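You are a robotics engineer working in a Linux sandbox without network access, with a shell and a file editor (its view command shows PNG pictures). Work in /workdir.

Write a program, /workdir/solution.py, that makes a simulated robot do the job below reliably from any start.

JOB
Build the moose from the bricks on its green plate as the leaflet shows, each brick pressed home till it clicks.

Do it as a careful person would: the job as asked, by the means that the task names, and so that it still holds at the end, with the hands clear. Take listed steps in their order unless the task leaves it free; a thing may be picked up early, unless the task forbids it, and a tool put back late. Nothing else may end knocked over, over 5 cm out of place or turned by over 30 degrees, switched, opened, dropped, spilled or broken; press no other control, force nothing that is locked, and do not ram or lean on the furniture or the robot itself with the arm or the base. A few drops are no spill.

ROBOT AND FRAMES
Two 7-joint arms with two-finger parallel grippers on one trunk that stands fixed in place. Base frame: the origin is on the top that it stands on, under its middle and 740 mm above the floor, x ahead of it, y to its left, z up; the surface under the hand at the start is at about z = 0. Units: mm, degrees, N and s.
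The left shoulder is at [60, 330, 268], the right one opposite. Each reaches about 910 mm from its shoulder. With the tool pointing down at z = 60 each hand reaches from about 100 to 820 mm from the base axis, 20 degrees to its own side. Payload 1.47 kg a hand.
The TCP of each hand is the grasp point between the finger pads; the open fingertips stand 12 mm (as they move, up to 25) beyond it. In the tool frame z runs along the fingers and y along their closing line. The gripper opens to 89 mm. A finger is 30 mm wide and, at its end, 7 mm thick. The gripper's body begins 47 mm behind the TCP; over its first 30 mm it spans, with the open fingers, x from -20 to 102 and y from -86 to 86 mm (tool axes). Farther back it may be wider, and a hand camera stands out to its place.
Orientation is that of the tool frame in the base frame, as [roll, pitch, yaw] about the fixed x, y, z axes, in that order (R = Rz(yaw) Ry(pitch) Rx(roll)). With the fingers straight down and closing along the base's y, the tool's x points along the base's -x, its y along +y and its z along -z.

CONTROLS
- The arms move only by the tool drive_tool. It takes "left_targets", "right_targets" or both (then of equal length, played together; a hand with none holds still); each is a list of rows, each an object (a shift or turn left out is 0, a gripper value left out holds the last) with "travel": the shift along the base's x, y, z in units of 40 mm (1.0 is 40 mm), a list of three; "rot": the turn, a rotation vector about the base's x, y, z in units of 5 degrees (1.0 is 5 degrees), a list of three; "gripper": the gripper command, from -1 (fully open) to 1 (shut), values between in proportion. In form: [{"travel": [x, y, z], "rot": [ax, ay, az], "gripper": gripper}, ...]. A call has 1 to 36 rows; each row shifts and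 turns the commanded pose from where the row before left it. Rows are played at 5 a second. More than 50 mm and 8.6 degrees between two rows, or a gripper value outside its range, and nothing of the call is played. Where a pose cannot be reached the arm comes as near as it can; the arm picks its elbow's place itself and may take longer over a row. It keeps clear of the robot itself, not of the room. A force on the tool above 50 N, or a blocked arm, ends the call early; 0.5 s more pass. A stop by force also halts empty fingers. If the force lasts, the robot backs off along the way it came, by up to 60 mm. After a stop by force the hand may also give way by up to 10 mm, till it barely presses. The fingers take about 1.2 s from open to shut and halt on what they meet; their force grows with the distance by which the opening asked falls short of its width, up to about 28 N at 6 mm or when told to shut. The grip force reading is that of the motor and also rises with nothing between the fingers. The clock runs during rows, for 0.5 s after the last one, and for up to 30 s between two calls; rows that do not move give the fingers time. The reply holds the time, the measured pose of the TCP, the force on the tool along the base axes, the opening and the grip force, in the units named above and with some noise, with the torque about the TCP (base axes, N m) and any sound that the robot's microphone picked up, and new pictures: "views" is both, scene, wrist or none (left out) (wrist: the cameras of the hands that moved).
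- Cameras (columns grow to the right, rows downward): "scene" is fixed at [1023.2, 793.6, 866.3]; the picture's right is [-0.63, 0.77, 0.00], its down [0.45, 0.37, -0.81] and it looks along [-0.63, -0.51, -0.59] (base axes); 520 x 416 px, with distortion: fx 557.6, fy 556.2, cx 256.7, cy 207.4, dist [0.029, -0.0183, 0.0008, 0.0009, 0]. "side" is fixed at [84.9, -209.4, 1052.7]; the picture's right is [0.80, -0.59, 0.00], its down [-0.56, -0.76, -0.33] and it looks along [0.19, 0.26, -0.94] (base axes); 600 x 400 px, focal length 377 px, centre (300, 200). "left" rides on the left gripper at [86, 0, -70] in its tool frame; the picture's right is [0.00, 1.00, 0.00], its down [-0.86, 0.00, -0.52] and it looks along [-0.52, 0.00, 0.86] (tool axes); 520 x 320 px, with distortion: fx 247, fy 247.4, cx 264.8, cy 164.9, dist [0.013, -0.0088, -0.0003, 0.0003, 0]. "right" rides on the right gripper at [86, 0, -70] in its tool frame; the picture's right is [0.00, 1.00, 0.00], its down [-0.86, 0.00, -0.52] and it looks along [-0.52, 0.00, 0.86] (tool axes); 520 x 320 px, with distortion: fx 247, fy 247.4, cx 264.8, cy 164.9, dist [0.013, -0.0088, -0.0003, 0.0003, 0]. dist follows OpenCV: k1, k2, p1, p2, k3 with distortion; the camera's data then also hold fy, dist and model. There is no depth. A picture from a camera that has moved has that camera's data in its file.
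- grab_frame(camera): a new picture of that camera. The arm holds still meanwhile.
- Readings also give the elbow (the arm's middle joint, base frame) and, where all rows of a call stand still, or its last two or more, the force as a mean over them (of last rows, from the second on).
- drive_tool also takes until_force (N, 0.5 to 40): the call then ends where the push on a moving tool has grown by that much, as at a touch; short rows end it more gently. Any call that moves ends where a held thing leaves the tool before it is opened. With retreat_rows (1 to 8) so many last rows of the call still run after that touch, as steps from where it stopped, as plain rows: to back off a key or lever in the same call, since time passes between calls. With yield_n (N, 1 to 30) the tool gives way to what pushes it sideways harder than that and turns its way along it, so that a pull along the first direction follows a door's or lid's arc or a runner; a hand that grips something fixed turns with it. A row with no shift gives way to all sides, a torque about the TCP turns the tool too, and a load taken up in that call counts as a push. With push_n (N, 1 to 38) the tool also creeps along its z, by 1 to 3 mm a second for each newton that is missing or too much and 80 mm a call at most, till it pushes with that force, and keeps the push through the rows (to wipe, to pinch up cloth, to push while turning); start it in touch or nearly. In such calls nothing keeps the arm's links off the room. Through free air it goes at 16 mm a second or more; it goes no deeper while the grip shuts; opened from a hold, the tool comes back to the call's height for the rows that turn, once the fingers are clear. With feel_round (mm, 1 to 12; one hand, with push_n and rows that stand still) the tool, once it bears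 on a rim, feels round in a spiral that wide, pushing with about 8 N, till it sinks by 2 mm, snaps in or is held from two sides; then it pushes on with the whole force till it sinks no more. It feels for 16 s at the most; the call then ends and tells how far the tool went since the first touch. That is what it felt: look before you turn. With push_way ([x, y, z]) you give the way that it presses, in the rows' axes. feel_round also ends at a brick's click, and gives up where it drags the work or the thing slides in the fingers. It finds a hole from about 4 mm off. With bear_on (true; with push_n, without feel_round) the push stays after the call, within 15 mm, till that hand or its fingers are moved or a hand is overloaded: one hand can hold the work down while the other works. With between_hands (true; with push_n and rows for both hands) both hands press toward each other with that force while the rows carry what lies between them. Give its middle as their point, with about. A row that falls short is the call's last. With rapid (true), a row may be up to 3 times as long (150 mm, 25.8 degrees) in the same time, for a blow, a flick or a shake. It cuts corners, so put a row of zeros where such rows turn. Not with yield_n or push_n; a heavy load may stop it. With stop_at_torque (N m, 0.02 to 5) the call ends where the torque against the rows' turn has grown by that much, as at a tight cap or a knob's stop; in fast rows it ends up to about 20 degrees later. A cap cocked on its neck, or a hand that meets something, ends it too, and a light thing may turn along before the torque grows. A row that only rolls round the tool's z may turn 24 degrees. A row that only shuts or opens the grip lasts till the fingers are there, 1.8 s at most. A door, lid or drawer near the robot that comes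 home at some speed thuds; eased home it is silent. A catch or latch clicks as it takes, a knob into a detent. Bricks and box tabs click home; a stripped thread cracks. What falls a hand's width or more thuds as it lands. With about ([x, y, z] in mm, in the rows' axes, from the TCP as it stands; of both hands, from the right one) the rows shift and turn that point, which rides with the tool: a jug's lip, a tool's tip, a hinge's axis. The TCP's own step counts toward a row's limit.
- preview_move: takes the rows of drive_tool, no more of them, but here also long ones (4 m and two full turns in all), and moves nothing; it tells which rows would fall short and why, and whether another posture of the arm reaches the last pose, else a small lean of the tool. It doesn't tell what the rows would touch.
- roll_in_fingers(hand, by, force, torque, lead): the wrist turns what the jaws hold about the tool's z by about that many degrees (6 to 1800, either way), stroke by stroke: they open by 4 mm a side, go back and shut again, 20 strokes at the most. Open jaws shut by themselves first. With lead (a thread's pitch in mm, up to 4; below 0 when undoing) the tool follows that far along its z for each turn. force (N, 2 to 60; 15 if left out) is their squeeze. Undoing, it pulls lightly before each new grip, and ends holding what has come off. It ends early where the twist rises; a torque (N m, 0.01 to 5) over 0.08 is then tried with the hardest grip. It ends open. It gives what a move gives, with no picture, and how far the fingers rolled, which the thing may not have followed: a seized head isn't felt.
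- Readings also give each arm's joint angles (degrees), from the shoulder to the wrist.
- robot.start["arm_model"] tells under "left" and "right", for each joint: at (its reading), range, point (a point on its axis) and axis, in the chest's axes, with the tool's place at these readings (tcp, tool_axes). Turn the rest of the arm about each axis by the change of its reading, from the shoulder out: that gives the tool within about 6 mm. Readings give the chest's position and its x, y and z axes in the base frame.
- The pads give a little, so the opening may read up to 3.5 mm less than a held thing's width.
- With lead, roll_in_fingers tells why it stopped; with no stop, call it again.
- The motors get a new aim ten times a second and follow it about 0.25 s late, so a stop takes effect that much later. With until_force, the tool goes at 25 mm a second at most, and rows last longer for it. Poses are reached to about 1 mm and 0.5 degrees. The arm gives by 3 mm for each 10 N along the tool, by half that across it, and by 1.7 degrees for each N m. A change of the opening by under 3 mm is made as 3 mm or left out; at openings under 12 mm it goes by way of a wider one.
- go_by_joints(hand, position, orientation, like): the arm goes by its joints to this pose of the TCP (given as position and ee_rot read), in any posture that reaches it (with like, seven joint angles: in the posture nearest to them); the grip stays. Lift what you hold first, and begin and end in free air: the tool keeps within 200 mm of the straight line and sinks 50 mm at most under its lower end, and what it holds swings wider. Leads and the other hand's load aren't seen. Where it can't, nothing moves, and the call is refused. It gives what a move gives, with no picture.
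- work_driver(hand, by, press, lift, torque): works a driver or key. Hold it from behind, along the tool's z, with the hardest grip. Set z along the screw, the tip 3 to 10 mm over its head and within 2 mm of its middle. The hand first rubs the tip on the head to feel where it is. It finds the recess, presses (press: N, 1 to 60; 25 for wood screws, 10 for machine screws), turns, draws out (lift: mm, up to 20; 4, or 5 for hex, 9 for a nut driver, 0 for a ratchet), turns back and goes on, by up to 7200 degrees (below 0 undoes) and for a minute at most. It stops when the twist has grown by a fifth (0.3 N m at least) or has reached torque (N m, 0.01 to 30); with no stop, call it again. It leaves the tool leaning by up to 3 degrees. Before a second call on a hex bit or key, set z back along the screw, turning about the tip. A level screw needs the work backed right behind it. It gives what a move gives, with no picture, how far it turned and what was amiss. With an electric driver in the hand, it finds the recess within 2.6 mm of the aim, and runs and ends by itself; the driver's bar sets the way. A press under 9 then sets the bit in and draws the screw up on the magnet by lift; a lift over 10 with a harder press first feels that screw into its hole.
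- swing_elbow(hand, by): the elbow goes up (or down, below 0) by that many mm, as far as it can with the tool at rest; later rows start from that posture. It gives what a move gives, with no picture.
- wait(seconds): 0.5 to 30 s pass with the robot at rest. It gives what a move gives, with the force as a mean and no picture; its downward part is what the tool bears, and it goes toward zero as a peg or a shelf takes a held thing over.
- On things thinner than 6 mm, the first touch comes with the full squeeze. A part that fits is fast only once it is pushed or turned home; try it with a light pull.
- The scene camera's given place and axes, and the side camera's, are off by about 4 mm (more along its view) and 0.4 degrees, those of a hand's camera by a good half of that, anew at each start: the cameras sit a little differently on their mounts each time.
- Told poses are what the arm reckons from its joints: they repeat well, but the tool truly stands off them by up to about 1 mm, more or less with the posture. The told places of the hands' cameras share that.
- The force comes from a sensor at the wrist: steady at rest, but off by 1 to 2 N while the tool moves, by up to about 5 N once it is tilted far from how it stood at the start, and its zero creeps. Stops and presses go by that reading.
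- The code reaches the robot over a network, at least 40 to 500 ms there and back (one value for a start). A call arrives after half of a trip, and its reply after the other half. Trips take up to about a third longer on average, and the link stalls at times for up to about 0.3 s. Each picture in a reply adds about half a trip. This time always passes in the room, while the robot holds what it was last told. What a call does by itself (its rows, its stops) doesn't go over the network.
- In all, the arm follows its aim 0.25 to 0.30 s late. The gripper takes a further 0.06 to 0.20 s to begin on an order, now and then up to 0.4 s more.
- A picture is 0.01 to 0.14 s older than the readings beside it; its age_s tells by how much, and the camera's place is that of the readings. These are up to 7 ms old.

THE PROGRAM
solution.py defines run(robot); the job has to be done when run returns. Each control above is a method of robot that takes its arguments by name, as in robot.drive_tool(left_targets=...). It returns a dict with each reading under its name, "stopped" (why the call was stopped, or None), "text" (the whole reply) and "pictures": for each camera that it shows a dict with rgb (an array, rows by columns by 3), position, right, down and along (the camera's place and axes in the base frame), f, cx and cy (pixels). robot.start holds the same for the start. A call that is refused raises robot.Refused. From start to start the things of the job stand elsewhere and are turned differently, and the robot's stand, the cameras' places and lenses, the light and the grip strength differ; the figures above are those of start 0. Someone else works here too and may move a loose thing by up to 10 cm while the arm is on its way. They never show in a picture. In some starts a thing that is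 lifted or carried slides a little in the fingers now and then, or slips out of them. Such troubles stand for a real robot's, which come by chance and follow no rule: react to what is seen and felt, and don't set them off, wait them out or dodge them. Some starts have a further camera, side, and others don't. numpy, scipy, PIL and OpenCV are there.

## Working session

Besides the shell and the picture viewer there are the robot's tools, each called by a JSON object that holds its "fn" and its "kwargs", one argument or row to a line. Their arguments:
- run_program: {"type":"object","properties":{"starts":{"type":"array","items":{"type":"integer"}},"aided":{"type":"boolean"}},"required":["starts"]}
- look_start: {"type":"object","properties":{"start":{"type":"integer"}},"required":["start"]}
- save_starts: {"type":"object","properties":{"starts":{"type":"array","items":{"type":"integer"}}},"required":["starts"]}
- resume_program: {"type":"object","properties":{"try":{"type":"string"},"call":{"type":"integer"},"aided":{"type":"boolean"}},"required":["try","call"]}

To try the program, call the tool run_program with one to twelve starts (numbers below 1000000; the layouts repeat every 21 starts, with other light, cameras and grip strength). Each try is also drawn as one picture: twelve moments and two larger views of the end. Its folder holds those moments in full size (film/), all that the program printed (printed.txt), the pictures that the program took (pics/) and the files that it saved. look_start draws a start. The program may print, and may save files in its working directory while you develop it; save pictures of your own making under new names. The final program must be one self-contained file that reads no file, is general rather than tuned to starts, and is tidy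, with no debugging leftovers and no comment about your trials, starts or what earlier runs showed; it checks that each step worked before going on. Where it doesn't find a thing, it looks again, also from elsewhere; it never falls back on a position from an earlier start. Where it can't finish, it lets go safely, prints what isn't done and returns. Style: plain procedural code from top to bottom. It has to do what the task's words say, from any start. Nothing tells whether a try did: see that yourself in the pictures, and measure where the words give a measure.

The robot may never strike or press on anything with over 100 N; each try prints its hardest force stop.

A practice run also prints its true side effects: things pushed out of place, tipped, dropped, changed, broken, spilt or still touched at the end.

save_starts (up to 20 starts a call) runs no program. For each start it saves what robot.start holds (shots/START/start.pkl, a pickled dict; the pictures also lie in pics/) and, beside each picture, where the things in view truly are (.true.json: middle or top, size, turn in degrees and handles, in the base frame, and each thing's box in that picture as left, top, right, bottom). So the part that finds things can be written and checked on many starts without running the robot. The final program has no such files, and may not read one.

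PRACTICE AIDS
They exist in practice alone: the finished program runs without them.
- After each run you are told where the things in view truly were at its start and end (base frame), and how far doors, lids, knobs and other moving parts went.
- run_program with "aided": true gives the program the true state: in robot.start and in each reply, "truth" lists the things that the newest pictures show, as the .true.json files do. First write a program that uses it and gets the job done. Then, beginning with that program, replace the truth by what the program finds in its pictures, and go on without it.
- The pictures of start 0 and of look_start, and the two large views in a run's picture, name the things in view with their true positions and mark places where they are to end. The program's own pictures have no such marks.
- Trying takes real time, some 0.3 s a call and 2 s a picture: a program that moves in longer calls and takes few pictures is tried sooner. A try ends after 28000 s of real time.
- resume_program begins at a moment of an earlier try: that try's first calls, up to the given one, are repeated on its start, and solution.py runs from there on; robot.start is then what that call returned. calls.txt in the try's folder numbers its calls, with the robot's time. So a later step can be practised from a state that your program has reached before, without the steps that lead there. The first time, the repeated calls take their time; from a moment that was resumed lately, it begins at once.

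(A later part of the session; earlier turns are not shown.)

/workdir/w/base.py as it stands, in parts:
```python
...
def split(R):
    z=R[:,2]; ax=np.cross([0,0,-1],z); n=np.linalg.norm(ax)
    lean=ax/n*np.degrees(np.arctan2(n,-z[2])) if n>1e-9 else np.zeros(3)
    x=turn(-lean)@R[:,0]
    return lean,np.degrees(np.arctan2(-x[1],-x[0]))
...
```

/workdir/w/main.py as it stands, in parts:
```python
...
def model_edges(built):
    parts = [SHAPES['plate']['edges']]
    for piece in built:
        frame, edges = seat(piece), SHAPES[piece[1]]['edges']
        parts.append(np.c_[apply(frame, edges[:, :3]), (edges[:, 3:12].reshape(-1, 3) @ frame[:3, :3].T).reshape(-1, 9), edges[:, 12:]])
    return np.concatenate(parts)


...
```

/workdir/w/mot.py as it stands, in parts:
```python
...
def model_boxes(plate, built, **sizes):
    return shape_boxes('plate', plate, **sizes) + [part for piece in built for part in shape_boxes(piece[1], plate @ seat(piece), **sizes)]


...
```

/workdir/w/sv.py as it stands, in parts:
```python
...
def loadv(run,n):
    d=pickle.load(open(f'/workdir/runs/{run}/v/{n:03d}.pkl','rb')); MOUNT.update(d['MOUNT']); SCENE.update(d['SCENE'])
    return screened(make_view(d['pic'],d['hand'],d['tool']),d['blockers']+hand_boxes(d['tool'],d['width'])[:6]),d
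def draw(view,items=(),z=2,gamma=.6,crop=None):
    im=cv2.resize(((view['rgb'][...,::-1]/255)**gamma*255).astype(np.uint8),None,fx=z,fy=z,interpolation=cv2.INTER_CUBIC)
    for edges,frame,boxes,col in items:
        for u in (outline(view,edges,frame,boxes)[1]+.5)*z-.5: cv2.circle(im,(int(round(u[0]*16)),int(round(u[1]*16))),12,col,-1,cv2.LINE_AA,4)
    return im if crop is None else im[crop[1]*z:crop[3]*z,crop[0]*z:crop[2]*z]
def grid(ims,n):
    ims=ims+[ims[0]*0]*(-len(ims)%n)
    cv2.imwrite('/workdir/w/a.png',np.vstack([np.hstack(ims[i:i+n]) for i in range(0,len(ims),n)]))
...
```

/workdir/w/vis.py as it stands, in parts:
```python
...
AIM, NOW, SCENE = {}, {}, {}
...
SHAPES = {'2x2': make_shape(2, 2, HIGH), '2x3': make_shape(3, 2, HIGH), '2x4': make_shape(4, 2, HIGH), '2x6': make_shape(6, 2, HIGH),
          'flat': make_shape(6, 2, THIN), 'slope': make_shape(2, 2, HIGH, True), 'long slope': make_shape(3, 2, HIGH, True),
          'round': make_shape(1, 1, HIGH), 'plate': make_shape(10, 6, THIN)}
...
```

```bash
cd /workdir/runs && for s in 46; do echo "=== $s"; sed -n '/^14 beige/,$p' 018_start$s/log.txt | grep -v "^  model\|^  seen\|   piece" | cut -c1-240 | head -50; done; echo ==== 53;  sed -n '/^1 grey/,$p' 018_start53/log.txt | cut -c1-200 | head -30
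```

```text
=== 46
14 beige flat [ 301. -382. 9.] right -0.4 t 685.6 1155
  load [ 0.3 0.1 -0.2 -0. -0.1 -0.1] 0.48
  push 3.4/9 2.4/11 2.4/18 2.3/22 from [-0.1 -0.3] drift [0.2 0.3] [-1.1 0.5]
  push 2.3/7(0.04) 0.9/10(0.07) CLICK from [ 0.5 -0.1] drift [-0.1 0.1] [-0.9 -0.7]
15 beige slope [381. 473. 6.] left -1.5 t 732.3 1232
15 beige slope [378. 470. 5.] left -2.3 t 736.6 1237
  load [ 0.4 -0.7 -0.3 -0. 0.2 0. ] [ 0.06 -0.11 -0.05 -0.08 -0.46 -0.2 ]
   ['heard: pop']
  push 2.8/5(-0.10) POP from [-0.1 0.2] drift [0.7 0.2] [0.4 1.5]
  load [-0.1 -0.3 -0.3 -0. -0.7 0. ] [ 0.08 -0.05 -0.01 -0.05 -0.34 -0.19]
  bearing [ 0.9 -0.4 4.2 -0. -0.2 -0.3] [ 0.8 -0.1 -1.1 -0. 0. 0. ]
  push 0.6/2(-0.03) from [0.4 0. ] drift [-0.4 0.7] [0.9 0.4]
  push 0.4/5(0.06) 0.4/11(0.15) 0.3/19(0.22) 0.2/24(0.23) 0.2/32(0.28) 0.2/30r(0.29) 0.2/31r(0.21) 0.2/34r(0.15) 0.2/33r(0.24) 0.2/33r(0.28) 0.2/34r(0.23) from [ 0.2 -0.2] drift [-0.7 -0.6] [-3.4 -2.1]
  missed right [ 2.1 1.5 7.3 0.3 -0. -0.1] []
  missed right [-2.7 -0.5 -8.1 -0.2 0.3 -0.1] []
  push 0.6/5(-0.01) 0.5/11(0.09) 0.4/19(0.14) 0.4/24(0.16) 0.4/30(0.24) 0.4/33r(0.33) 0.4/32r(0.28) 0.5/32r(0.01) 0.4/32r(0.14) 0.3/35r(0.36) 0.3/37r(0.31) from [-0.1 -1.3] drift [-0.4 -2.2] [-3.1 -7.2]
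  stopped right stopped in row 4 (right hand): the held thing left the tool; the commanded pose is now the [ 0.3 -1. -0.2 -0.2 0.2 -0.1]
16 beige slope [ 230. -330. 9.] None t 881.8 1468
  move slope right [213 -9 39 -31 10 12 0] 0 [ 345. -115. 39.] 881.8
16 beige slope [ 345. -115. 9.] right -2.0 t 905.0 1498
  load [ 0.2 0.1 -0.5 -0. 0.7 0. ] [ 0.26 0.13 0.08 -0.19 -0.27 -0.18]
  push 3.0/8(0.04) 2.0/9(-0.02) 1.4/9(-0.03) from [ 0.2 -0.5] drift [-0.1 0. ] [-1. -1.2]
   ['heard: click, click']
   ['heard: pop']
  push 1.5/5(0.16) 1.0/10(0.23) -0.7/15(0.31) CLICK, CLICK -0.7/20(0.38) -1.2/24(0.43) -3.6/28(0.76) POP from [0.1 1.1] drift [-0.6 -2.6] [-1.1 -5.2]
  push -0.8/0(0.03) -1.3/5(0.19) -5.8/4(0.13) from [0.4 0.2] drift [-0.4 -1.6] [-0.8 -1.5]
  loose 2 [('round', [208, -400, 2], 0.05, 0.07)] missing [15, 16]
  loose 2 [] missing [15, 16]
  loose 1 [('round', [208, -400, 2], 0.05, 0.07), ('round', [-56, 39, 8], -0.0, 0.14), ('round', [245, 469, 8], -0.0, 0.07)] missing [15, 16]
  loose 2 [('flat', [-92, -432, 0], 1.0, 0.06), ('round', [245, 469, 8], -0.0, 0.1), ('round', [208, -400, 2], 0.06, 0.07)] missing [15, 16]
  loose 2 [('long slope', [228, 475, 1], 0.92, 0.07), ('round', [208, -400, 2], 0.06, 0.07), ('round', [209, 460, 5], 0.01, 0.06)] missing [15, 16]
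  loose 2 [('round', [208, -400, 8], -0.0, 0.08), ('round', [245, 469, 8], -0.0, 0.08), ('round', [208, 459, 8], -0.0, 0.07), ('round', [54, -31, 8], 0.0, 0.07)] missing [15, 16]
  loose 2 [('long slope', [228, 475, 3], 0.94, 0.07), ('round', [208, -400, 2], 0.05, 0.07), ('round', [52, -30, 8], -0.0, 0.07)] missing [15, 16]
  loose 2 [('round', [245, 469, 8], -0.0, 0.08), ('round', [208, -400, 8], -0.0, 0.06)] missing [15, 16]
  loose 2 [('round', [245, 469, 8], -0.0, 0.1), ('round', [209, -400, 8], -0.0, 0.06)] missing [15, 16]
  loose 2 [('long slope', [228, 474, 2], 0.9, 0.07), ('round', [208, -400, 2], 0.05, 0.07), ('round', [208, 459, 4], -0.01, 0.07)] missing [15, 16]
  loose 2 [('round', [245, 469, 8], -0.0, 0.09), ('round', [208, -400, 8], -0.0, 0.07), ('round', [208, 459, 8], -0.0, 0.07), ('round', [53, -30, 8], -0.0, 0.08)] missing [15, 16]
  loose 2 [('long slope', [228, 475, 2], 0.95, 0.07), ('round', [208, -400, 2], 0.05, 0.08)] missing [15, 16]
END built 15 joints 15 clock 1906.6 real 2612 cpu 311 MB 266
==== 53
1 grey 2x2 [ 88. -153. 0.] right 1.7 t 560.1 771
  seen [-0.1 0.1 -0.1 -0. 0. -0.1] 0.48 55 v75 err [0.6, -0.2, -0.4] -0.2 True []
  missed right [-0.4 -0.3 45.2 -0. 0.1 0. ] ["right hand out of reach, approached as far as the arm can: row 1 (row 1: the arm would meet the robot's body; short by 46.0 mm and 0.0 degrees)"]
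  loose 17 [('2x2', [88, -153, 0], 1.0, 0.43)] missing []
   no l [484 -87 32 -32 0 0 0] 0 row 14: meet the other arm; short by 20.0 mm and 3.0 de
   no l [484 -87 32 58 0 0 0] 0 row 14: meet the other arm; short by 23.0 mm and 1.0 de
1 grey 2x2 [ 88. -153. 0.] right 0.9 t 604.9 814
  seen [-0.1 0.2 -0.1 -0. 0. -0.1] 0.50 57 v79 err [0.5, 0.3, -0.4] -0.3 True []
  missed right [ 0.3 -0.1 45.6 -0.3 -0.1 -0.1] ["right hand out of reach, approached as far as the arm can: row 1 (row 1: the arm would meet the robot's body; short by 46.0 mm and 0.0 degrees)"]
  loose 17 [('2x2', [88, -153, 0], 1.0, 0.44)] missing []
   no l [484 -87 32 -33 0 0 0] 0 row 14: meet the other arm; short by 20.0 mm and 3.0 de
   no l [484 -87 32 57 0 0 0] 0 row 14: meet the other arm; short by 23.0 mm and 1.0 de
1 grey 2x2 [ 88. -153. 0.] right 0.9 t 649.3 857
  seen [-0.1 -0.3 -0.1 -0. 0. -0.1] 0.50 57 v83 err [0.6, -0.2, -0.4] -0.4 True []
  missed right [ 0.7 0. 44.5 0.1 -0.1 -0. ] ["right hand out of reach, approached as far as the arm can: row 1 (row 1: the arm would meet the robot's body; short by 44.0 mm and 0.0 degrees)"]
  loose 17 [('2x2', [88, -153, 0], 1.0, 0.45)] missing []
   no l [484 -87 32 -33 0 0 0] 0 row 14: meet the other arm; short by 20.0 mm and 3.0 de
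   no l [484 -87 32 57 0 0 0] 0 row 14: meet the other arm; short by 23.0 mm and 1.0 de
1 grey 2x2 [ 88. -153. 0.] right 0.9 t 693.2 899
  seen [ 0. -0. -0.1 -0. 0. -0.2] 0.50 57 v87 err [0.7, 0.0, -0.4] -0.5 True []
  missed right [-0. -0.4 46. 0.1 -0.2 -0. ] ["right hand out of reach, approached as far as the arm can: row 1 (row 1: the arm would meet the robot's body; short by 23.0 mm and 0.0 degrees)"]
  loose 17 [('2x2', [88, -153, 0], 1.0, 0.44)] missing []
   no l [484 -87 32 -32 0 0 0] 0 row 14: meet the other arm; short by 20.0 mm and 3.0 de
   no l [484 -87 32 58 0 0 0] 0 row 15: meet the other arm; short by 23.0 mm and 1.0 de
1 grey 2x2 [ 88. -153. 0.] right 0.9 t 737.7 941
  seen [ 0. 0. -0.1 -0. 0. -0.3] 0.47 54 v91 err [0.6, -0.1, -0.4] -0.4 True []
  missed right [ 0.1 -0.8 44.4 -0. -0.1 0. ] ["right hand out of reach, approached as far as the arm can: row 1 (row 1: the arm would meet the robot's body; short by 44.0 mm and 0.0 degrees)"]
  loose 17 [('2x2', [88, -153, 0], 1.0, 0.44)] missing []
   no l [484 -87 32 -33 0 0 0] 0 row 14: meet the other arm; short by 20.0 mm and 3.0 de
   no l [484 -87 32 57 0 0 0] 0 row 14: meet the other arm; short by 23.0 mm and 1.0 de
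```

```bash
cd /workdir/runs && for s in 48 62; do echo "=== $s"; sed -n '/^14 beige/,$p' 018_start$s/log.txt | grep -v "^  model\|^  seen\|   piece\|  load\|heard: pop" | cut -c1-220 | head -32; done;  for s in 42 43 45 49 50 10; do echo "=== $s"; sed -n '/^14 beige/,$p' 018_start$s/log.txt | grep "push\|^1" | sed 's/ from .*//' | cut -c1-200 ; done
```

```text
=== 48
14 beige flat [ 256. -535. 9.] right -0.9 t 576.9 1036
  push 2.9/8 1.6/12 from [0.1 0.4] drift [ 0.2 -0.5] [-1.6 -1.7]
  push 1.7/6(0.05) 0.1/9(0.10) CLICK from [ 0.7 -0.3] drift [-0.3 -0.4] [-2.6 -1.2]
15 beige slope [454. 91. 9.] right 0.6 t 612.9 1095
  push 3.0/6(0.01) 2.4/8(0.01) 1.5/9(-0.03) POP from [-0.2 0.1] drift [ 0.8 -0.4] [ 0.9 -1.5]
  push 1.2/5(0.02) 0.2/8(-0.00) CLICK from [-0.4 -0.1] drift [-0.1 -0.3] [-0.8 -0.3]
16 beige slope [ 249. -176. 9.] left 2.4 t 658.6 1163
  push 3.4/4(-0.02) POP from [ 0.3 -0.2] drift [-0.4 0.4] [0. 0.]
  bearing [ 0.5 -0.1 4.2 -0.1 0.1 0.3] [ 0.6 0. -0.8 0. 0. 0. ]
  push 3.8/7(-0.03) 3.6/8(-0.06) 2.3/9(-0.03) 0.8/9(-0.06) from [0.5 0.3] drift [-1.3 0. ] [-1.5 -0.7]
   ['heard: click, click']
  push 2.4/6(0.11) CLICK 1.9/11(0.26) 0.8/14(0.23) -0.3/17(0.21) -0.8/20(0.11) CLICK, CLICK from [0.2 0.4] drift [-0.7 -0.1] [-0.1 1. ]
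17 beige round [160. -53. 0.] right -0.9 t 723.8 1271
  shut 15.6 19.7 [-0.4 -0.3 0.5]
  found model [174.3 -87.1 -2.2 -0.1 0.6 179.4] -0.08 v84
17 beige round [359. 35. 9.] right -2.5 t 773.3 1338
  shut 15.6 19.0 [-0.6 -0.2 0.4]
  found model [175.1 -84.7 -2.7 -0.9 0.1 178.9] -0.09 v89
17 beige round [360. 35. 9.] right -2.5 t 817.1 1398
  shut 15.6 19.7 [-0.6 -0.4 0.4]
  found model [189.7 -88.1 -2.7 -0.9 0.8 179.1] -0.08 v94
17 beige round [360. 35. 9.] right -2.5 t 860.3 1458
  shut 15.6 19.4 [-0.6 -0.3 0.5]
  found model [ 175.8 -84.5 -2.9 0.8 0. -179.7] -0.08 v99
17 beige round [360. 35. 9.] right -2.5 t 903.9 1517
  shut 15.6 19.1 [-0.6 -0.5 0.3]
  found model [189.8 -88.2 -2.4 -0.9 0.8 179.1] -0.09 v104
17 beige round [360. 35. 9.] right -2.5 t 947.8 1576
  shut 15.6 19.0 [-0.6 -0.5 0.4]
  found model [189.6 -87.8 -2.4 -0.9 0.8 179. ] -0.09 v109
17 beige round [359. 36. 9.] right -2.5 t 991.9 1635
  shut 15.6 19.1 [-0.7 -0.3 0.3]
=== 62
14 beige flat [ 97. -87. 0.] left -0.2 t 596.1 1016
  push 2.9/9 2.7/14 2.5/21 2.5/25 from [-0.2 0.2] drift [-0.4 -0.3] [-1.3 1.7]
  push 2.4/8(0.03) 0.8/10(-0.01) CLICK from [-0.2 0.2] drift [ 0.3 -0.2] [ 1.1 -0.8]
15 beige slope [83. 31. 0.] None t 632.2 1070
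   no r [479 88 31 4 -30 -1 0] 11 row 13: meet the other arm; short by 38.0 mm and 4.0 de
   no l [182 -85 31 -3 -30 -1 0] 11 row 8: meet the robot's body; short by 45.0 mm and 10.0
  loose 3 [('slope', [82, 30, 0], 1.0, 0.28)] missing []
15 beige slope [418. 378. 9.] left -2.7 t 654.9 1097
  push 3.3/6(0.00) 2.7/8(-0.04) 1.6/8(-0.08) POP from [-0.2 0.2] drift [ 0. -0.9] [ 0.7 -3.1]
  push 0.9/5(0.07) CLICK from [ 0.2 -0.1] drift [-0.6 0.8] [0.1 1.1]
16 beige slope [82. 30. 0.] None t 692.0 1146
   no r [478 88 31 4 -30 -1 0] 11 row 13: meet the other arm; short by 37.0 mm and 4.0 de
   no l [182 -85 31 -2 -30 -1 0] 11 row 8: meet the robot's body; short by 44.0 mm and 10.0
  loose 2 [('slope', [82, 30, 0], 1.0, 0.3), ('round', [70, -30, 8], -0.0, 0.13)] missing []
16 beige slope [82. 30. 0.] None t 716.6 1171
   no r [478 88 31 5 -30 -2 0] 11 row 13: meet the other arm; short by 39.0 mm and 4.0 de
   no l [183 -86 31 -1 -30 -2 0] 11 row 8: meet the robot's body; short by 46.0 mm and 5.0 
  loose 2 [('slope', [83, 30, 0], 1.0, 0.32), ('round', [70, -26, 8], -0.0, 0.08)] missing []
16 beige slope [83. 30. 0.] None t 744.0 1197
   no r [478 88 31 5 -30 -2 0] 11 row 13: meet the other arm; short by 36.0 mm and 4.0 de
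   no l [182 -85 31 -2 -30 -2 0] 11 row 8: meet the robot's body; short by 46.0 mm and 5.0 
  loose 2 [('slope', [82, 30, 0], 1.0, 0.32), ('round', [76, 13, 8], -0.0, 0.06)] missing []
16 beige slope [82. 30. 0.] None t 770.9 1222
   no r [478 88 31 5 -30 -1 0] 11 row 13: meet the other arm; short by 36.0 mm and 4.0 de
   no l [182 -85 31 -2 -30 -1 0] 11 row 8: meet the robot's body; short by 46.0 mm and 5.0 
  loose 2 [('slope', [83, 30, 0], 1.0, 0.25)] missing []
16 beige slope [83. 30. 0.] None t 798.1 1248
   no r [479 88 31 4 -30 -1 0] 11 row 13: meet the other arm; short by 33.0 mm and 3.0 de
   no l [182 -85 31 -3 -30 -1 0] 11 row 8: meet the robot's body; short by 48.0 mm and 5.0 
  loose 2 [('slope', [83, 30, 0], 1.0, 0.28)] missing []
16 beige slope [83. 30. 0.] None t 824.5 1273
   no r [478 88 31 5 -30 -2 0] 11 row 13: meet the other arm; short by 37.0 mm and 4.0 de
=== 42
14 beige flat [ 277. -342. 9.] right 0.9 t 637.6 1179
  push 2.3/8
  push 0.2/5(0.04) -1.5/8(0.02) CLICK
15 beige slope [332. 165. 9.] left 0.5 t 679.4 1244
  push 1.7/4(-0.12) 1.2/9(-0.08)
  push -0.8/2(0.03) -1.4/9(-0.05) CLICK
16 beige slope [414. 427. 9.] left -0.1 t 737.4 1320
  push 2.1/7(0.06) 1.8/9(0.05) -0.1/7(0.09) POP
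  push 1.0/4(-0.15) CLICK 0.5/9(-0.18) -0.9/13(-0.15) -1.9/17(0.19) CLICK -2.1/23(0.08) CLICK
17 beige round [279. 235. 9.] left -0.9 t 788.1 1418
  push 3.2/3(0.03) 2.4/4(0.06) 1.9/4(0.05) 1.9/4(0.02) 0.9/4(-0.00)
18 beige round [199. 196. 9.] left 0.5 t 815.7 1467
  push 2.4/1(-0.11) 1.5/4(-0.08)
  push 0.5/4(0.12) -0.6/9(-0.01) CLICK, CLICK
=== 43
14 beige flat [ 211. -508. 9.] right -0.6 t 752.9 1266
  push 4.5/12 4.2/17 2.0/19
  push 2.2/7(0.03) 0.3/10(0.07) CLICK
15 beige slope [ 97. -30. 0.] None t 792.7 1336
15 beige slope [315. 80. 9.] left 0.6 t 823.0 1370
  push 3.3/6(0.01) 2.8/9(-0.04) 2.0/9(-0.07) POP
  push 0.8/4(0.07) 0.4/10(0.06) CLICK
16 beige slope [362. 246. 9.] left 0.1 t 866.4 1434
  push 2.8/7(0.01) 1.9/8(-0.01) POP
  push 2.8/7(-0.07) CLICK 2.0/12(-0.04) 0.9/15(-0.04) -0.6/19(-0.01) -1.4/24(-0.02) CLICK, CLICK
17 beige round [174. -14. 9.] right -1.2 t 928.6 1521
  push 3.4/2(0.03) 2.6/3(0.01) 2.4/3(-0.04) 1.3/4(-0.06)
18 beige round [138. 47. 8.] None t 956.3 1558
18 beige round [339. 61. 17.] None t 976.9 1582
18 beige round [345. 65. 9.] right -1.7 t 1010.5 1618
  push 4.2/5(0.04) 4.1/5(0.03) 3.7/6(0.03)
  push 3.9/5(0.09) POP
  push 3.0/4(0.03) 0.9/4(0.03)
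  push 0.8/4(0.05) CLICK -0.0/9(0.15) CLICK -0.9/14(0.14) CLICK
=== 45
14 beige flat [ 335. -263. 9.] right -0.3 t 727.1 1228
  push 3.0/7 1.8/10
  push 1.7/6(0.06) 1.2/9(0.06) -0.2/11(0.08) CLICK
15 beige slope [401. 407. 9.] left 1.9 t 766.4 1287
  push 3.0/5(-0.01) 2.6/8(-0.03) 0.3/8(0.01)
16 beige slope [288. 254. 9.] left 1.1 t 791.0 1326
  push 3.5/4(-0.02) 1.7/9(0.06) POP
  push 1.9/6(-0.07) 1.5/10(0.05) -0.2/13(0.13) CLICK -0.8/18(0.12) CLICK -0.8/25(0.28) CLICK
17 beige round [128. 453. 0.] None t 833.5 1391
17 beige round [346. 320. 9.] left -2.7 t 854.7 1416
  push 3.9/2(-0.02) 3.5/5(-0.05) 3.5/5(-0.06) 3.5/5(-0.06) 3.4/6(-0.05)
  push 3.1/1(-0.05) 1.8/3(-0.01) 0.3/4(0.05)
18 beige round [97. 77. 0.] right 0.5 t 890.5 1475
  push 3.6/2(-0.01) CLICK 2.2/3(-0.00) 0.6/3(0.04)
  push 0.4/3(0.00) -0.0/7(-0.04) -0.5/11(-0.03) CLICK
=== 49
14 beige flat [149. -75. 0.] left -0.2 t 567.2 1064
  push 3.3/9 2.9/13 2.6/21 2.6/24
  push 2.2/7(0.10) 0.1/10(0.13) CLICK
15 beige slope [ 288. -258. 9.] right 0.5 t 609.8 1139
  push 3.0/6(0.05) 1.6/8(0.01) 1.3/9(0.03) POP
  push 0.8/4(0.08) -0.2/9(0.07) CLICK
16 beige slope [379. 379. 9.] left 0.6 t 646.9 1195
  push 3.4/5(0.02) 1.6/8(0.05) 0.4/8(-0.00) POP
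  push 1.5/4(-0.04) CLICK, POP
  push 1.6/5(0.01) 0.9/10(0.05) CLICK 0.1/14(-0.02) CLICK -0.4/18(0.11) -1.1/25(0.38) CLICK
17 beige round [249. 436. 9.] left -1.4 t 693.8 1276
  push 4.3/3(0.05) 4.2/5(0.04) 4.1/5(0.03) 4.1/5(0.05) 4.0/6(-0.04)
  push 2.9/3(-0.03) 2.6/4(-0.01) 0.5/4(-0.03)
18 beige round [226. 172. 9.] left -1.3 t 725.9 1333
  push 4.3/5(0.07) 4.2/6(0.04)
  push 4.1/4(0.01) 4.1/6(0.03) 4.1/8(0.07)
  push 4.0/5(0.09) POP
  push 4.0/3(0.01) 3.9/8(0.03)
  push 2.8/3(0.02) 1.4/3(0.03)
  push 0.9/4(0.02) 0.1/7(-0.01) CLICK -0.8/12(0.07) CLICK, CLICK
=== 50
14 beige flat [ 337. -344. 9.] right -1.6 t 726.0 1166
  push 2.8/7 2.5/12 2.3/18
  push 2.9/8(0.08) 0.8/9(-0.05) 0.6/15(0.08) CLICK
15 beige slope [293. 161. 9.] left -0.3 t 769.6 1232
  push 3.1/6(0.03) 2.6/9(0.04) 1.8/8(-0.11) POP
  push 0.8/4(0.02) CLICK
16 beige slope [437. 257. 9.] left -0.2 t 801.7 1276
  push 2.7/7(-0.05) 1.3/8(-0.09)
  push 1.9/7(-0.09) 0.9/12(0.02) -0.2/16(0.22) CLICK -1.1/21(0.20) -1.5/27(0.27) -2.2/32(0.28) CLICK
17 beige round [298. 422. 0.] None t 841.6 1342
17 beige round [345. 170. 9.] left -2.4 t 863.4 1367
  push 2.7/4(-0.01) 2.7/4(-0.01) 2.7/4(-0.02) 1.5/4(-0.01) 1.3/4(-0.03)
18 beige round [217. 54. 9.] left -1.8 t 894.9 1408
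  push 3.1/3(0.03) 2.8/4(-0.08) 1.4/3(0.03)
  push 1.2/4(-0.05) -0.1/9(0.03) CLICK -0.6/13(0.13) CLICK
=== 10
14 beige flat [ 3. -133. 0.] left 0.7 t 530.7 891
  push 2.6/8 2.1/14
  push 1.9/8(0.04) -0.1/9(0.03) CLICK
15 beige slope [349. 365. 9.] left -0.5 t 565.3 943
  push 3.1/4(0.02) 2.1/8(0.04) 0.6/8(0.01) POP
  push 1.0/5(0.06) -0.1/10(0.10) CLICK
16 beige slope [ 210. -182. 9.] left -0.6 t 598.3 992
  push 3.2/6(-0.01) 2.4/9(-0.02) 0.8/9(-0.03) POP
  push 2.6/7(-0.06) 1.9/10(-0.00) CLICK 0.7/15(0.04) -1.0/19(0.05) CLICK -1.2/24(0.22) -1.6/30(0.18) CLICK
17 beige round [162. -20. 9.] left -1.8 t 636.1 1063
  push 4.2/2(-0.03) 3.9/6(0.03)
  push 4.4/4(0.00) 4.3/6(0.03)
  push 2.9/2(-0.01) 1.0/4(0.02)
18 beige round [-18. 118. 0.] right 0.2 t 672.8 1121
  push 2.9/3(0.01) 2.4/4(-0.03) 2.0/4(0.01) 1.5/5(-0.04) 0.8/4(0.00)
  push 0.7/4(-0.07) -0.5/8(-0.01) CLICK -1.0/13(0.11) -1.5/18(0.06) -2.3/24(0.07) -2.3/24r(0.09) -2.3/24r(-0.06) -2.7/26r(0.03) -4.1/21r(-0.60)
  push 0.7/3(0.19) -0.1/9(0.34) -0.6/15(0.25) -1.1/18(0.16) -1.5/26(0.23) -1.5/24r(0.10) -1.3/23r(-0.24) -1.8/28r(0.03) -1.7/26r(0.09) -1.5/25r(-0.13) -1.9/27r(-0.05)
  push 0.2/2(-0.00) 0.1/10(0.02) -0.1/18(0.12) -0.1/23(0.11) -0.1/29(0.21) -0.2/34r(0.21) -0.1/33r(-0.03) -0.1/32r(0.18) 0.1/32r(0.30) -0.2/35r(0.21) -0.1/35r(0.20)
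  push -0.1/4(0.06) -0.2/12(0.12) -0.3/20(0.21) -0.4/27(0.14) -0.4/30(0.15) -0.5/30r(0.15) -0.5/30r(0.10) -0.4/35r(0.27) -0.4/34r(0.31) -0.4/33r(0.19) -0.4/34r(0.14)
  push 0.4/4(0.13) -0.3/10(0.21) -0.5/14(0.16) -0.7/19(0.23) -1.6/24(0.20) -1.9/26r(0.12) CLICK
```

View /workdir/runs/018_start44/film.png

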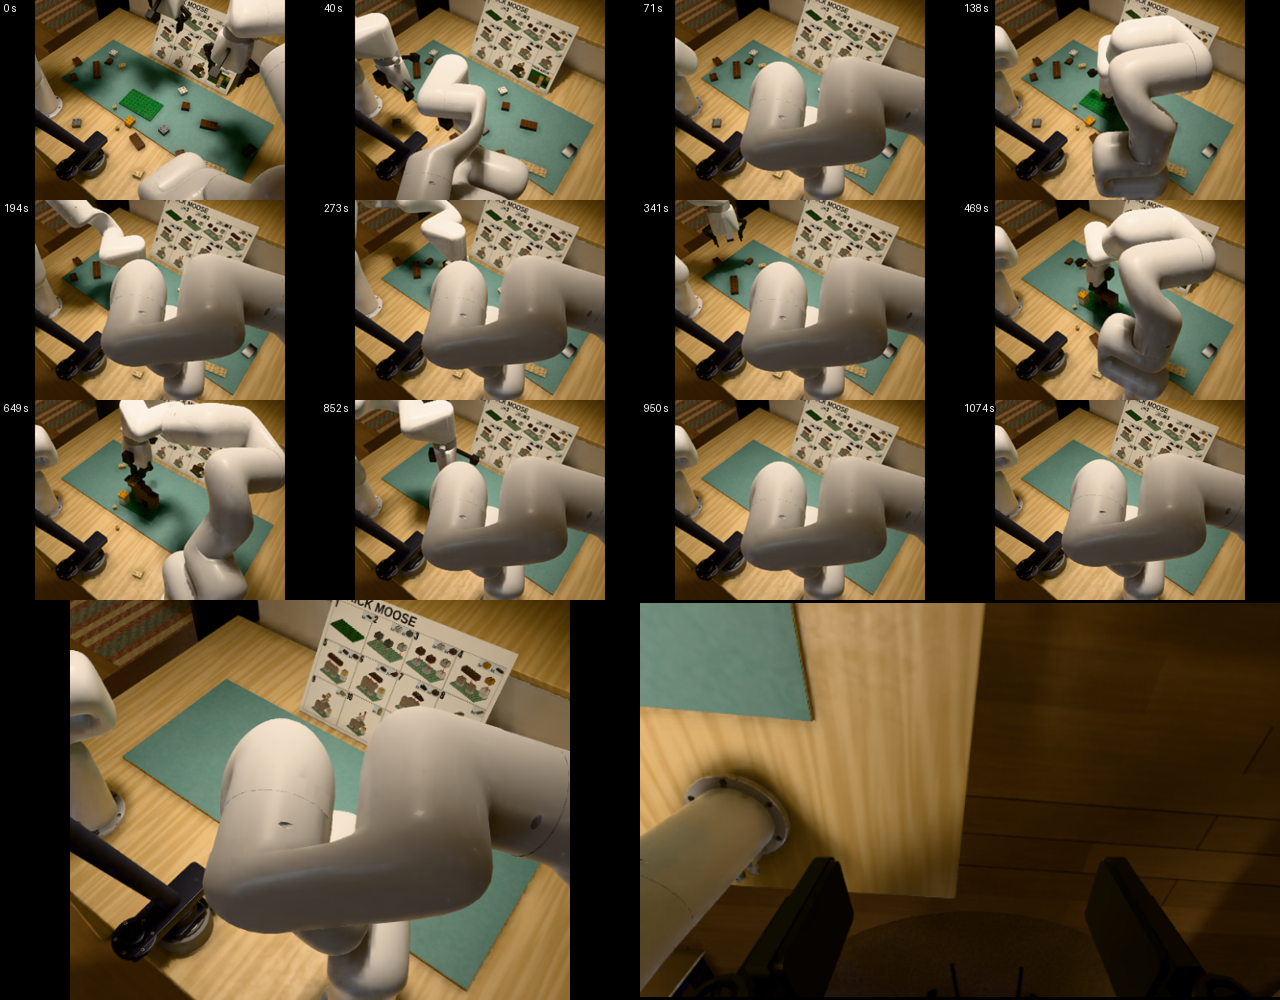

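```bash
cd /workdir/w && sed -n '/^18 beige/,$p' ../runs/018_start44/log.txt | grep "model" | cut -c1-170 | head -12; sed -n '/^17 beige/,$p' ../runs/018_start48/log.txt | grep "model" | cut -c1-170 | head -6; cat > sv2.py <<'E'
import sys; from sv import *
ims=[]
for a in sys.argv[1:]:
    r,n=a.split(':'); r=r if '_' in r else '018_start'+r
    v,d=loadv(r,int(n.rstrip('o')))
    items=[]
    if n.endswith('o'):
        items=[(model_edges(SCENE['built']),SCENE['plate'],model_boxes(SCENE['plate'],SCENE['built'],studs=0,grow=-.5),(255,0,255))]
        items+=[(SHAPES[l['shape']]['edges'],v['tool']@l['grip'],(),(255,255,0)) for h,l in SCENE['load'].items() if h==v['hand']]
    im=draw(v,items,z=2,crop=(140,40,390,320)); cv2.putText(im,a,(5,20),0,.7,(255,255,255),2); ims.append(im)
grid(ims,3)
E
python3 sv2.py 44:93 44:94 44:95 44:96 44:97 44:98
```

```text
  model [ 0.1 0.3 0.5 -0.2 0. -0.2] 0.39 [ 0.35 -0.04 0.03 -0.12 -0.05] v91 err [1.0, 0.8, 0.8] 0.3
  model [-0.2 -0.3 0.7 -0.2 -0.1 -0. ] 0.41 [ 0.36 -0.02 0.01 -0.15 -0.07] v92 err [0.9, 0.5, 1.0] 0.3
  model [ 0.5 0.1 0.8 -0.2 -0.1 0.1] 0.40 [ 0.36 -0.03 0.01 -0.13 -0.06] v93 err [1.4, 0.6, 1.1] 0.4
  model [-0.9 -0.1 0.9 -0.2 -0.1 0.7] 0.28 [ 0.29 0. -0.02 -0.14 -0.16] v94 err [0.5, 0.5, 1.2] 1.1
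  model [ 5.1 1.2 0.5 -0.2 -0. -1.1] 0.33 [ 0.34 0.03 0.04 -0.1 -0.13] v95 err [0.6, 0.7, 0.8] -0.0
  model [-2.1 0.3 -0.5 -0. 0.1 0.1] -0.11 [-0.09 -0.22 -0.24 -0.18 -0.17] v96 err [6.5, 1.0, -0.2] 0.1
  model [-0.9 0.9 -0.1 -0.1 -0.1 0.6] -0.13 [-0.13 -0.25 -0.27 -0.12 -0.19] v99 err [7.7, 1.5, 0.2] 0.6
  found model [132.6 -36.9 0.6 0.1 0.2 -93.3] -0.17 v99
  model [-0.7 0.1 0. -0.2 -0.1 1.1] 0.00 [-0.07 -0.19 -0.23 -0.11 -0.17] v100 err [7.9, 0.7, 0.3] 1.1
  model [-1.2 0.7 0. -0. 0. 0.7] -0.14 [-0.14 -0.25 -0.28 -0.11 -0.17] v103 err [7.4, 1.3, 0.3] 0.7
  found model [116.9 71.4 -0.5 -0.1 -0.1 5.5] -0.19 v103
  model [-2.4 0.7 -1.1 0. 0.2 -0.1] -0.05 [-0.05 -0.18 -0.16 -0.13 -0.14] v104 err [6.2, 1.3, -0.8] -0.1
  model [-1.1 0.2 -0.2 -0.1 -0.1 0.4] 0.04 [ 0. -0.17 -0.2 -0.09 -0.11] v81 err [7.0, 0.7, 0.1] 0.1
  model [-2. 0.2 0.1 -0. -0.8 0.2] -0.00 [-0. -0.22 -0.22 -0.08 -0.1 ] v84 err [6.0, 0.7, 0.4] -0.2
  found model [174.3 -87.1 -2.2 -0.1 0.6 179.4] -0.08 v84
  model [-1.1 0.1 -0.1 -0.1 -0.1 0.4] 0.04 [ 0.01 -0.16 -0.2 -0.09 -0.11] v86 err [7.0, 0.6, 0.2] 0.1
  model [-2. 0.2 0.1 0. -0.8 0.2] -0.01 [-0.01 -0.22 -0.23 -0.07 -0.11] v89 err [6.0, 0.7, 0.4] -0.1
  found model [175.1 -84.7 -2.7 -0.9 0.1 178.9] -0.09 v89
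```

View /workdir/w/a.png

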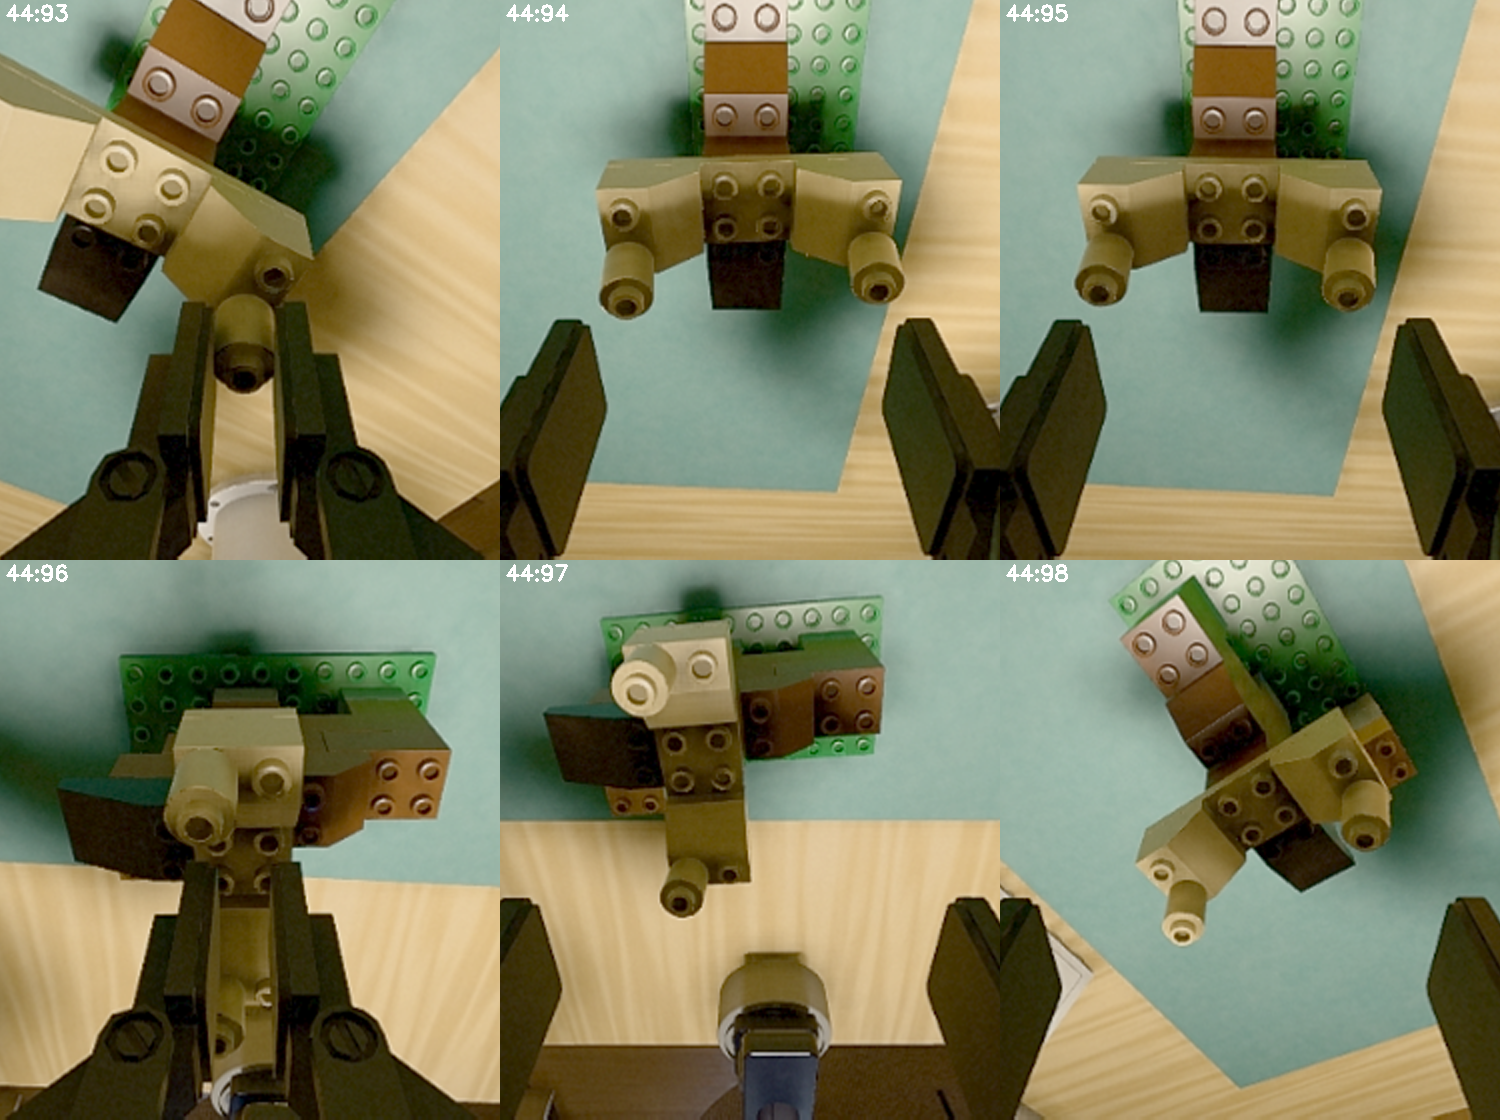

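```bash
cd /workdir/w && sed -n '/^15 beige/,/^16 beige/p' ../runs/018_start46/log.txt | grep "model\|seen" | cut -c1-190 | head -8;  sed -n '/^16 beige/,$p' ../runs/018_start46/log.txt | grep "model" | cut -c1-170 | head -5; sed -n '/^17 beige/,$p' ../runs/018_start47/log.txt | grep "model" | cut -c1-170 | head -9; tail -n 3 ../runs/018_start47/calls.txt | cut -c1-300
```

```text
  seen [-2.8 -2.7 -1.2 -5.9 6.3 -2.5] 0.45 43 v78 False ['slope 50', 'slope 48']
  seen [-2.8 -1.8 -0.6 -3.5 5.1 -1.3] 0.42 40 v79 False ['slope 48', 'slope 44']
  model [-0.8 -0.4 0.7 -0.1 -0. 0.1] 0.35 [ 0.33 -0.02 -0.06 0.05 -0.06] v80 err [-0.2, 0.1, 1.0] 0.4
  model [ 0.1 -0. 0.9 -0.3 -0. 0.1] 0.30 [ 0.3 -0.05 -0.07 0. -0.11] v81 err [-0.1, 0.1, 1.2] 0.5
  model [-0.4 0.2 0.8 -0.1 -0.2 -0.3] 0.08 [ 0.2 -0.05 -0.07 -0.09 -0.12] v82 err [-0.5, 0.3, 1.1] 0.2
  model [ 0.1 0.1 0.6 -0.1 -0.1 -0.1] 0.22 [ 0.22 -0.08 -0.07 -0.08 -0.09] v85 err [-0.0, 0.2, 0.9] 0.4
  model [ 1.4 0.7 1.3 -0.5 0. 1.3] 0.26 [ 0.22 -0.03 -0.08 -0.07 -0.09] v86 err [1.4, 0.9, 1.6] 1.7
  model [-1.2 -0.5 1.5 -0.2 0.1 -1.6] 0.21 [ 0.22 -0.08 -0.09 -0.07 -0.07] v87 err [0.3, 0.4, 1.8] 0.1
  model [ 0.1 0.5 1. -0.3 0.1 -0.1] 0.26 [ 0.27 -0.1 -0.09 -0.09 -0.14] v94 err [1.2, 0.3, 1.3] -0.0
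  model [-0.3 -0.1 0.6 0. -0.2 0.8] 0.24 [ 0.27 -0.05 -0.03 -0.09 -0.09] v95 err [0.9, 0.2, 0.9] 0.8
  model [ 0.2 0.3 0.1 0. -0.1 0.4] 0.20 [ 0.23 -0.06 -0.03 -0.08 -0.1 ] v96 err [1.1, -0.5, 0.4] 1.3
  model [-0.5 0.7 -0.6 0.3 -0.1 -1.7] -0.06 [-0.01 -0.16 -0.2 -0.16 -0.18] v97 err [-0.4, -2.9, -0.3] -0.4
  model [ 0.7 3.6 0. 0.7 -0.4 -1.3] 0.19 [ 0.19 -0.08 -0.07 -0.09 -0.11] v100 err [0.8, -0.0, 0.3] -0.0
  model [ 0.7 0. 0.3 -0.1 -0. 0.6] 0.35 [ 0.34 -0.1 -0.11 -0.09 -0.15] v83 err [0.3, 0.4, 0.6] -0.1
  model [-0.3 -0.3 0.3 -0.1 -0. -0.2] 0.34 [ 0.29 -0.06 -0.11 -0.03 -0.12] v85 err [-0.0, 0.1, 0.6] -0.3
  model [-0.1 -0.1 0.3 -0.1 0. 0.1] 0.32 [ 0.31 -0.03 -0.08 -0.03 -0.08] v86 err [-0.1, -0.0, 0.6] -0.2
  model [-0. 0.7 0.3 -0.2 -0. -0.3] 0.33 [ 0.31 -0.04 -0.08 -0.03 -0.08] v87 err [-0.1, 0.7, 0.6] -0.5
  model [ 0.4 0.6 0.5 -0.2 -0.1 -0.6] 0.30 [ 0.27 -0.07 -0.11 -0.02 -0.1 ] v88 err [0.3, 1.4, 0.8] -1.2
  model [ 0.1 1.1 0.7 -0.1 -0.1 -0.9] 0.25 [ 0.21 -0.09 -0.14 -0.05 -0.12] v89 err [0.4, 2.5, 1.0] -2.1
  model [-0.5 0.7 0. -0.1 -0.1 -1.6] 0.20 [ 0.14 -0.16 -0.17 -0.16 -0.18] v90 err [-0.1, 3.2, 0.3] -3.7
  model [-1.2 -2.4 -0.3 0. 0.1 1.1] -0.14 [-0.13 -0.26 -0.32 -0.05 -0.07] v91
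  model [-2.9 -0.6 -0.8 -0.1 0.6 0.1] -0.15 [-0.15 -0.28 -0.27 0. -0.15] v94
721 1188.4 s preview_move
722 1192.4 s drive_tool
723 1193.8 s go_by_joints
```

```bash
cd /workdir/w && python3 sv2.py 46:80o 46:81 46:82 46:86 46:87 46:88 && cp a.png b.png && python3 sv2.py 47:85o 47:87 47:89o 47:90 47:91 47:92
```

```text
(no output)
```

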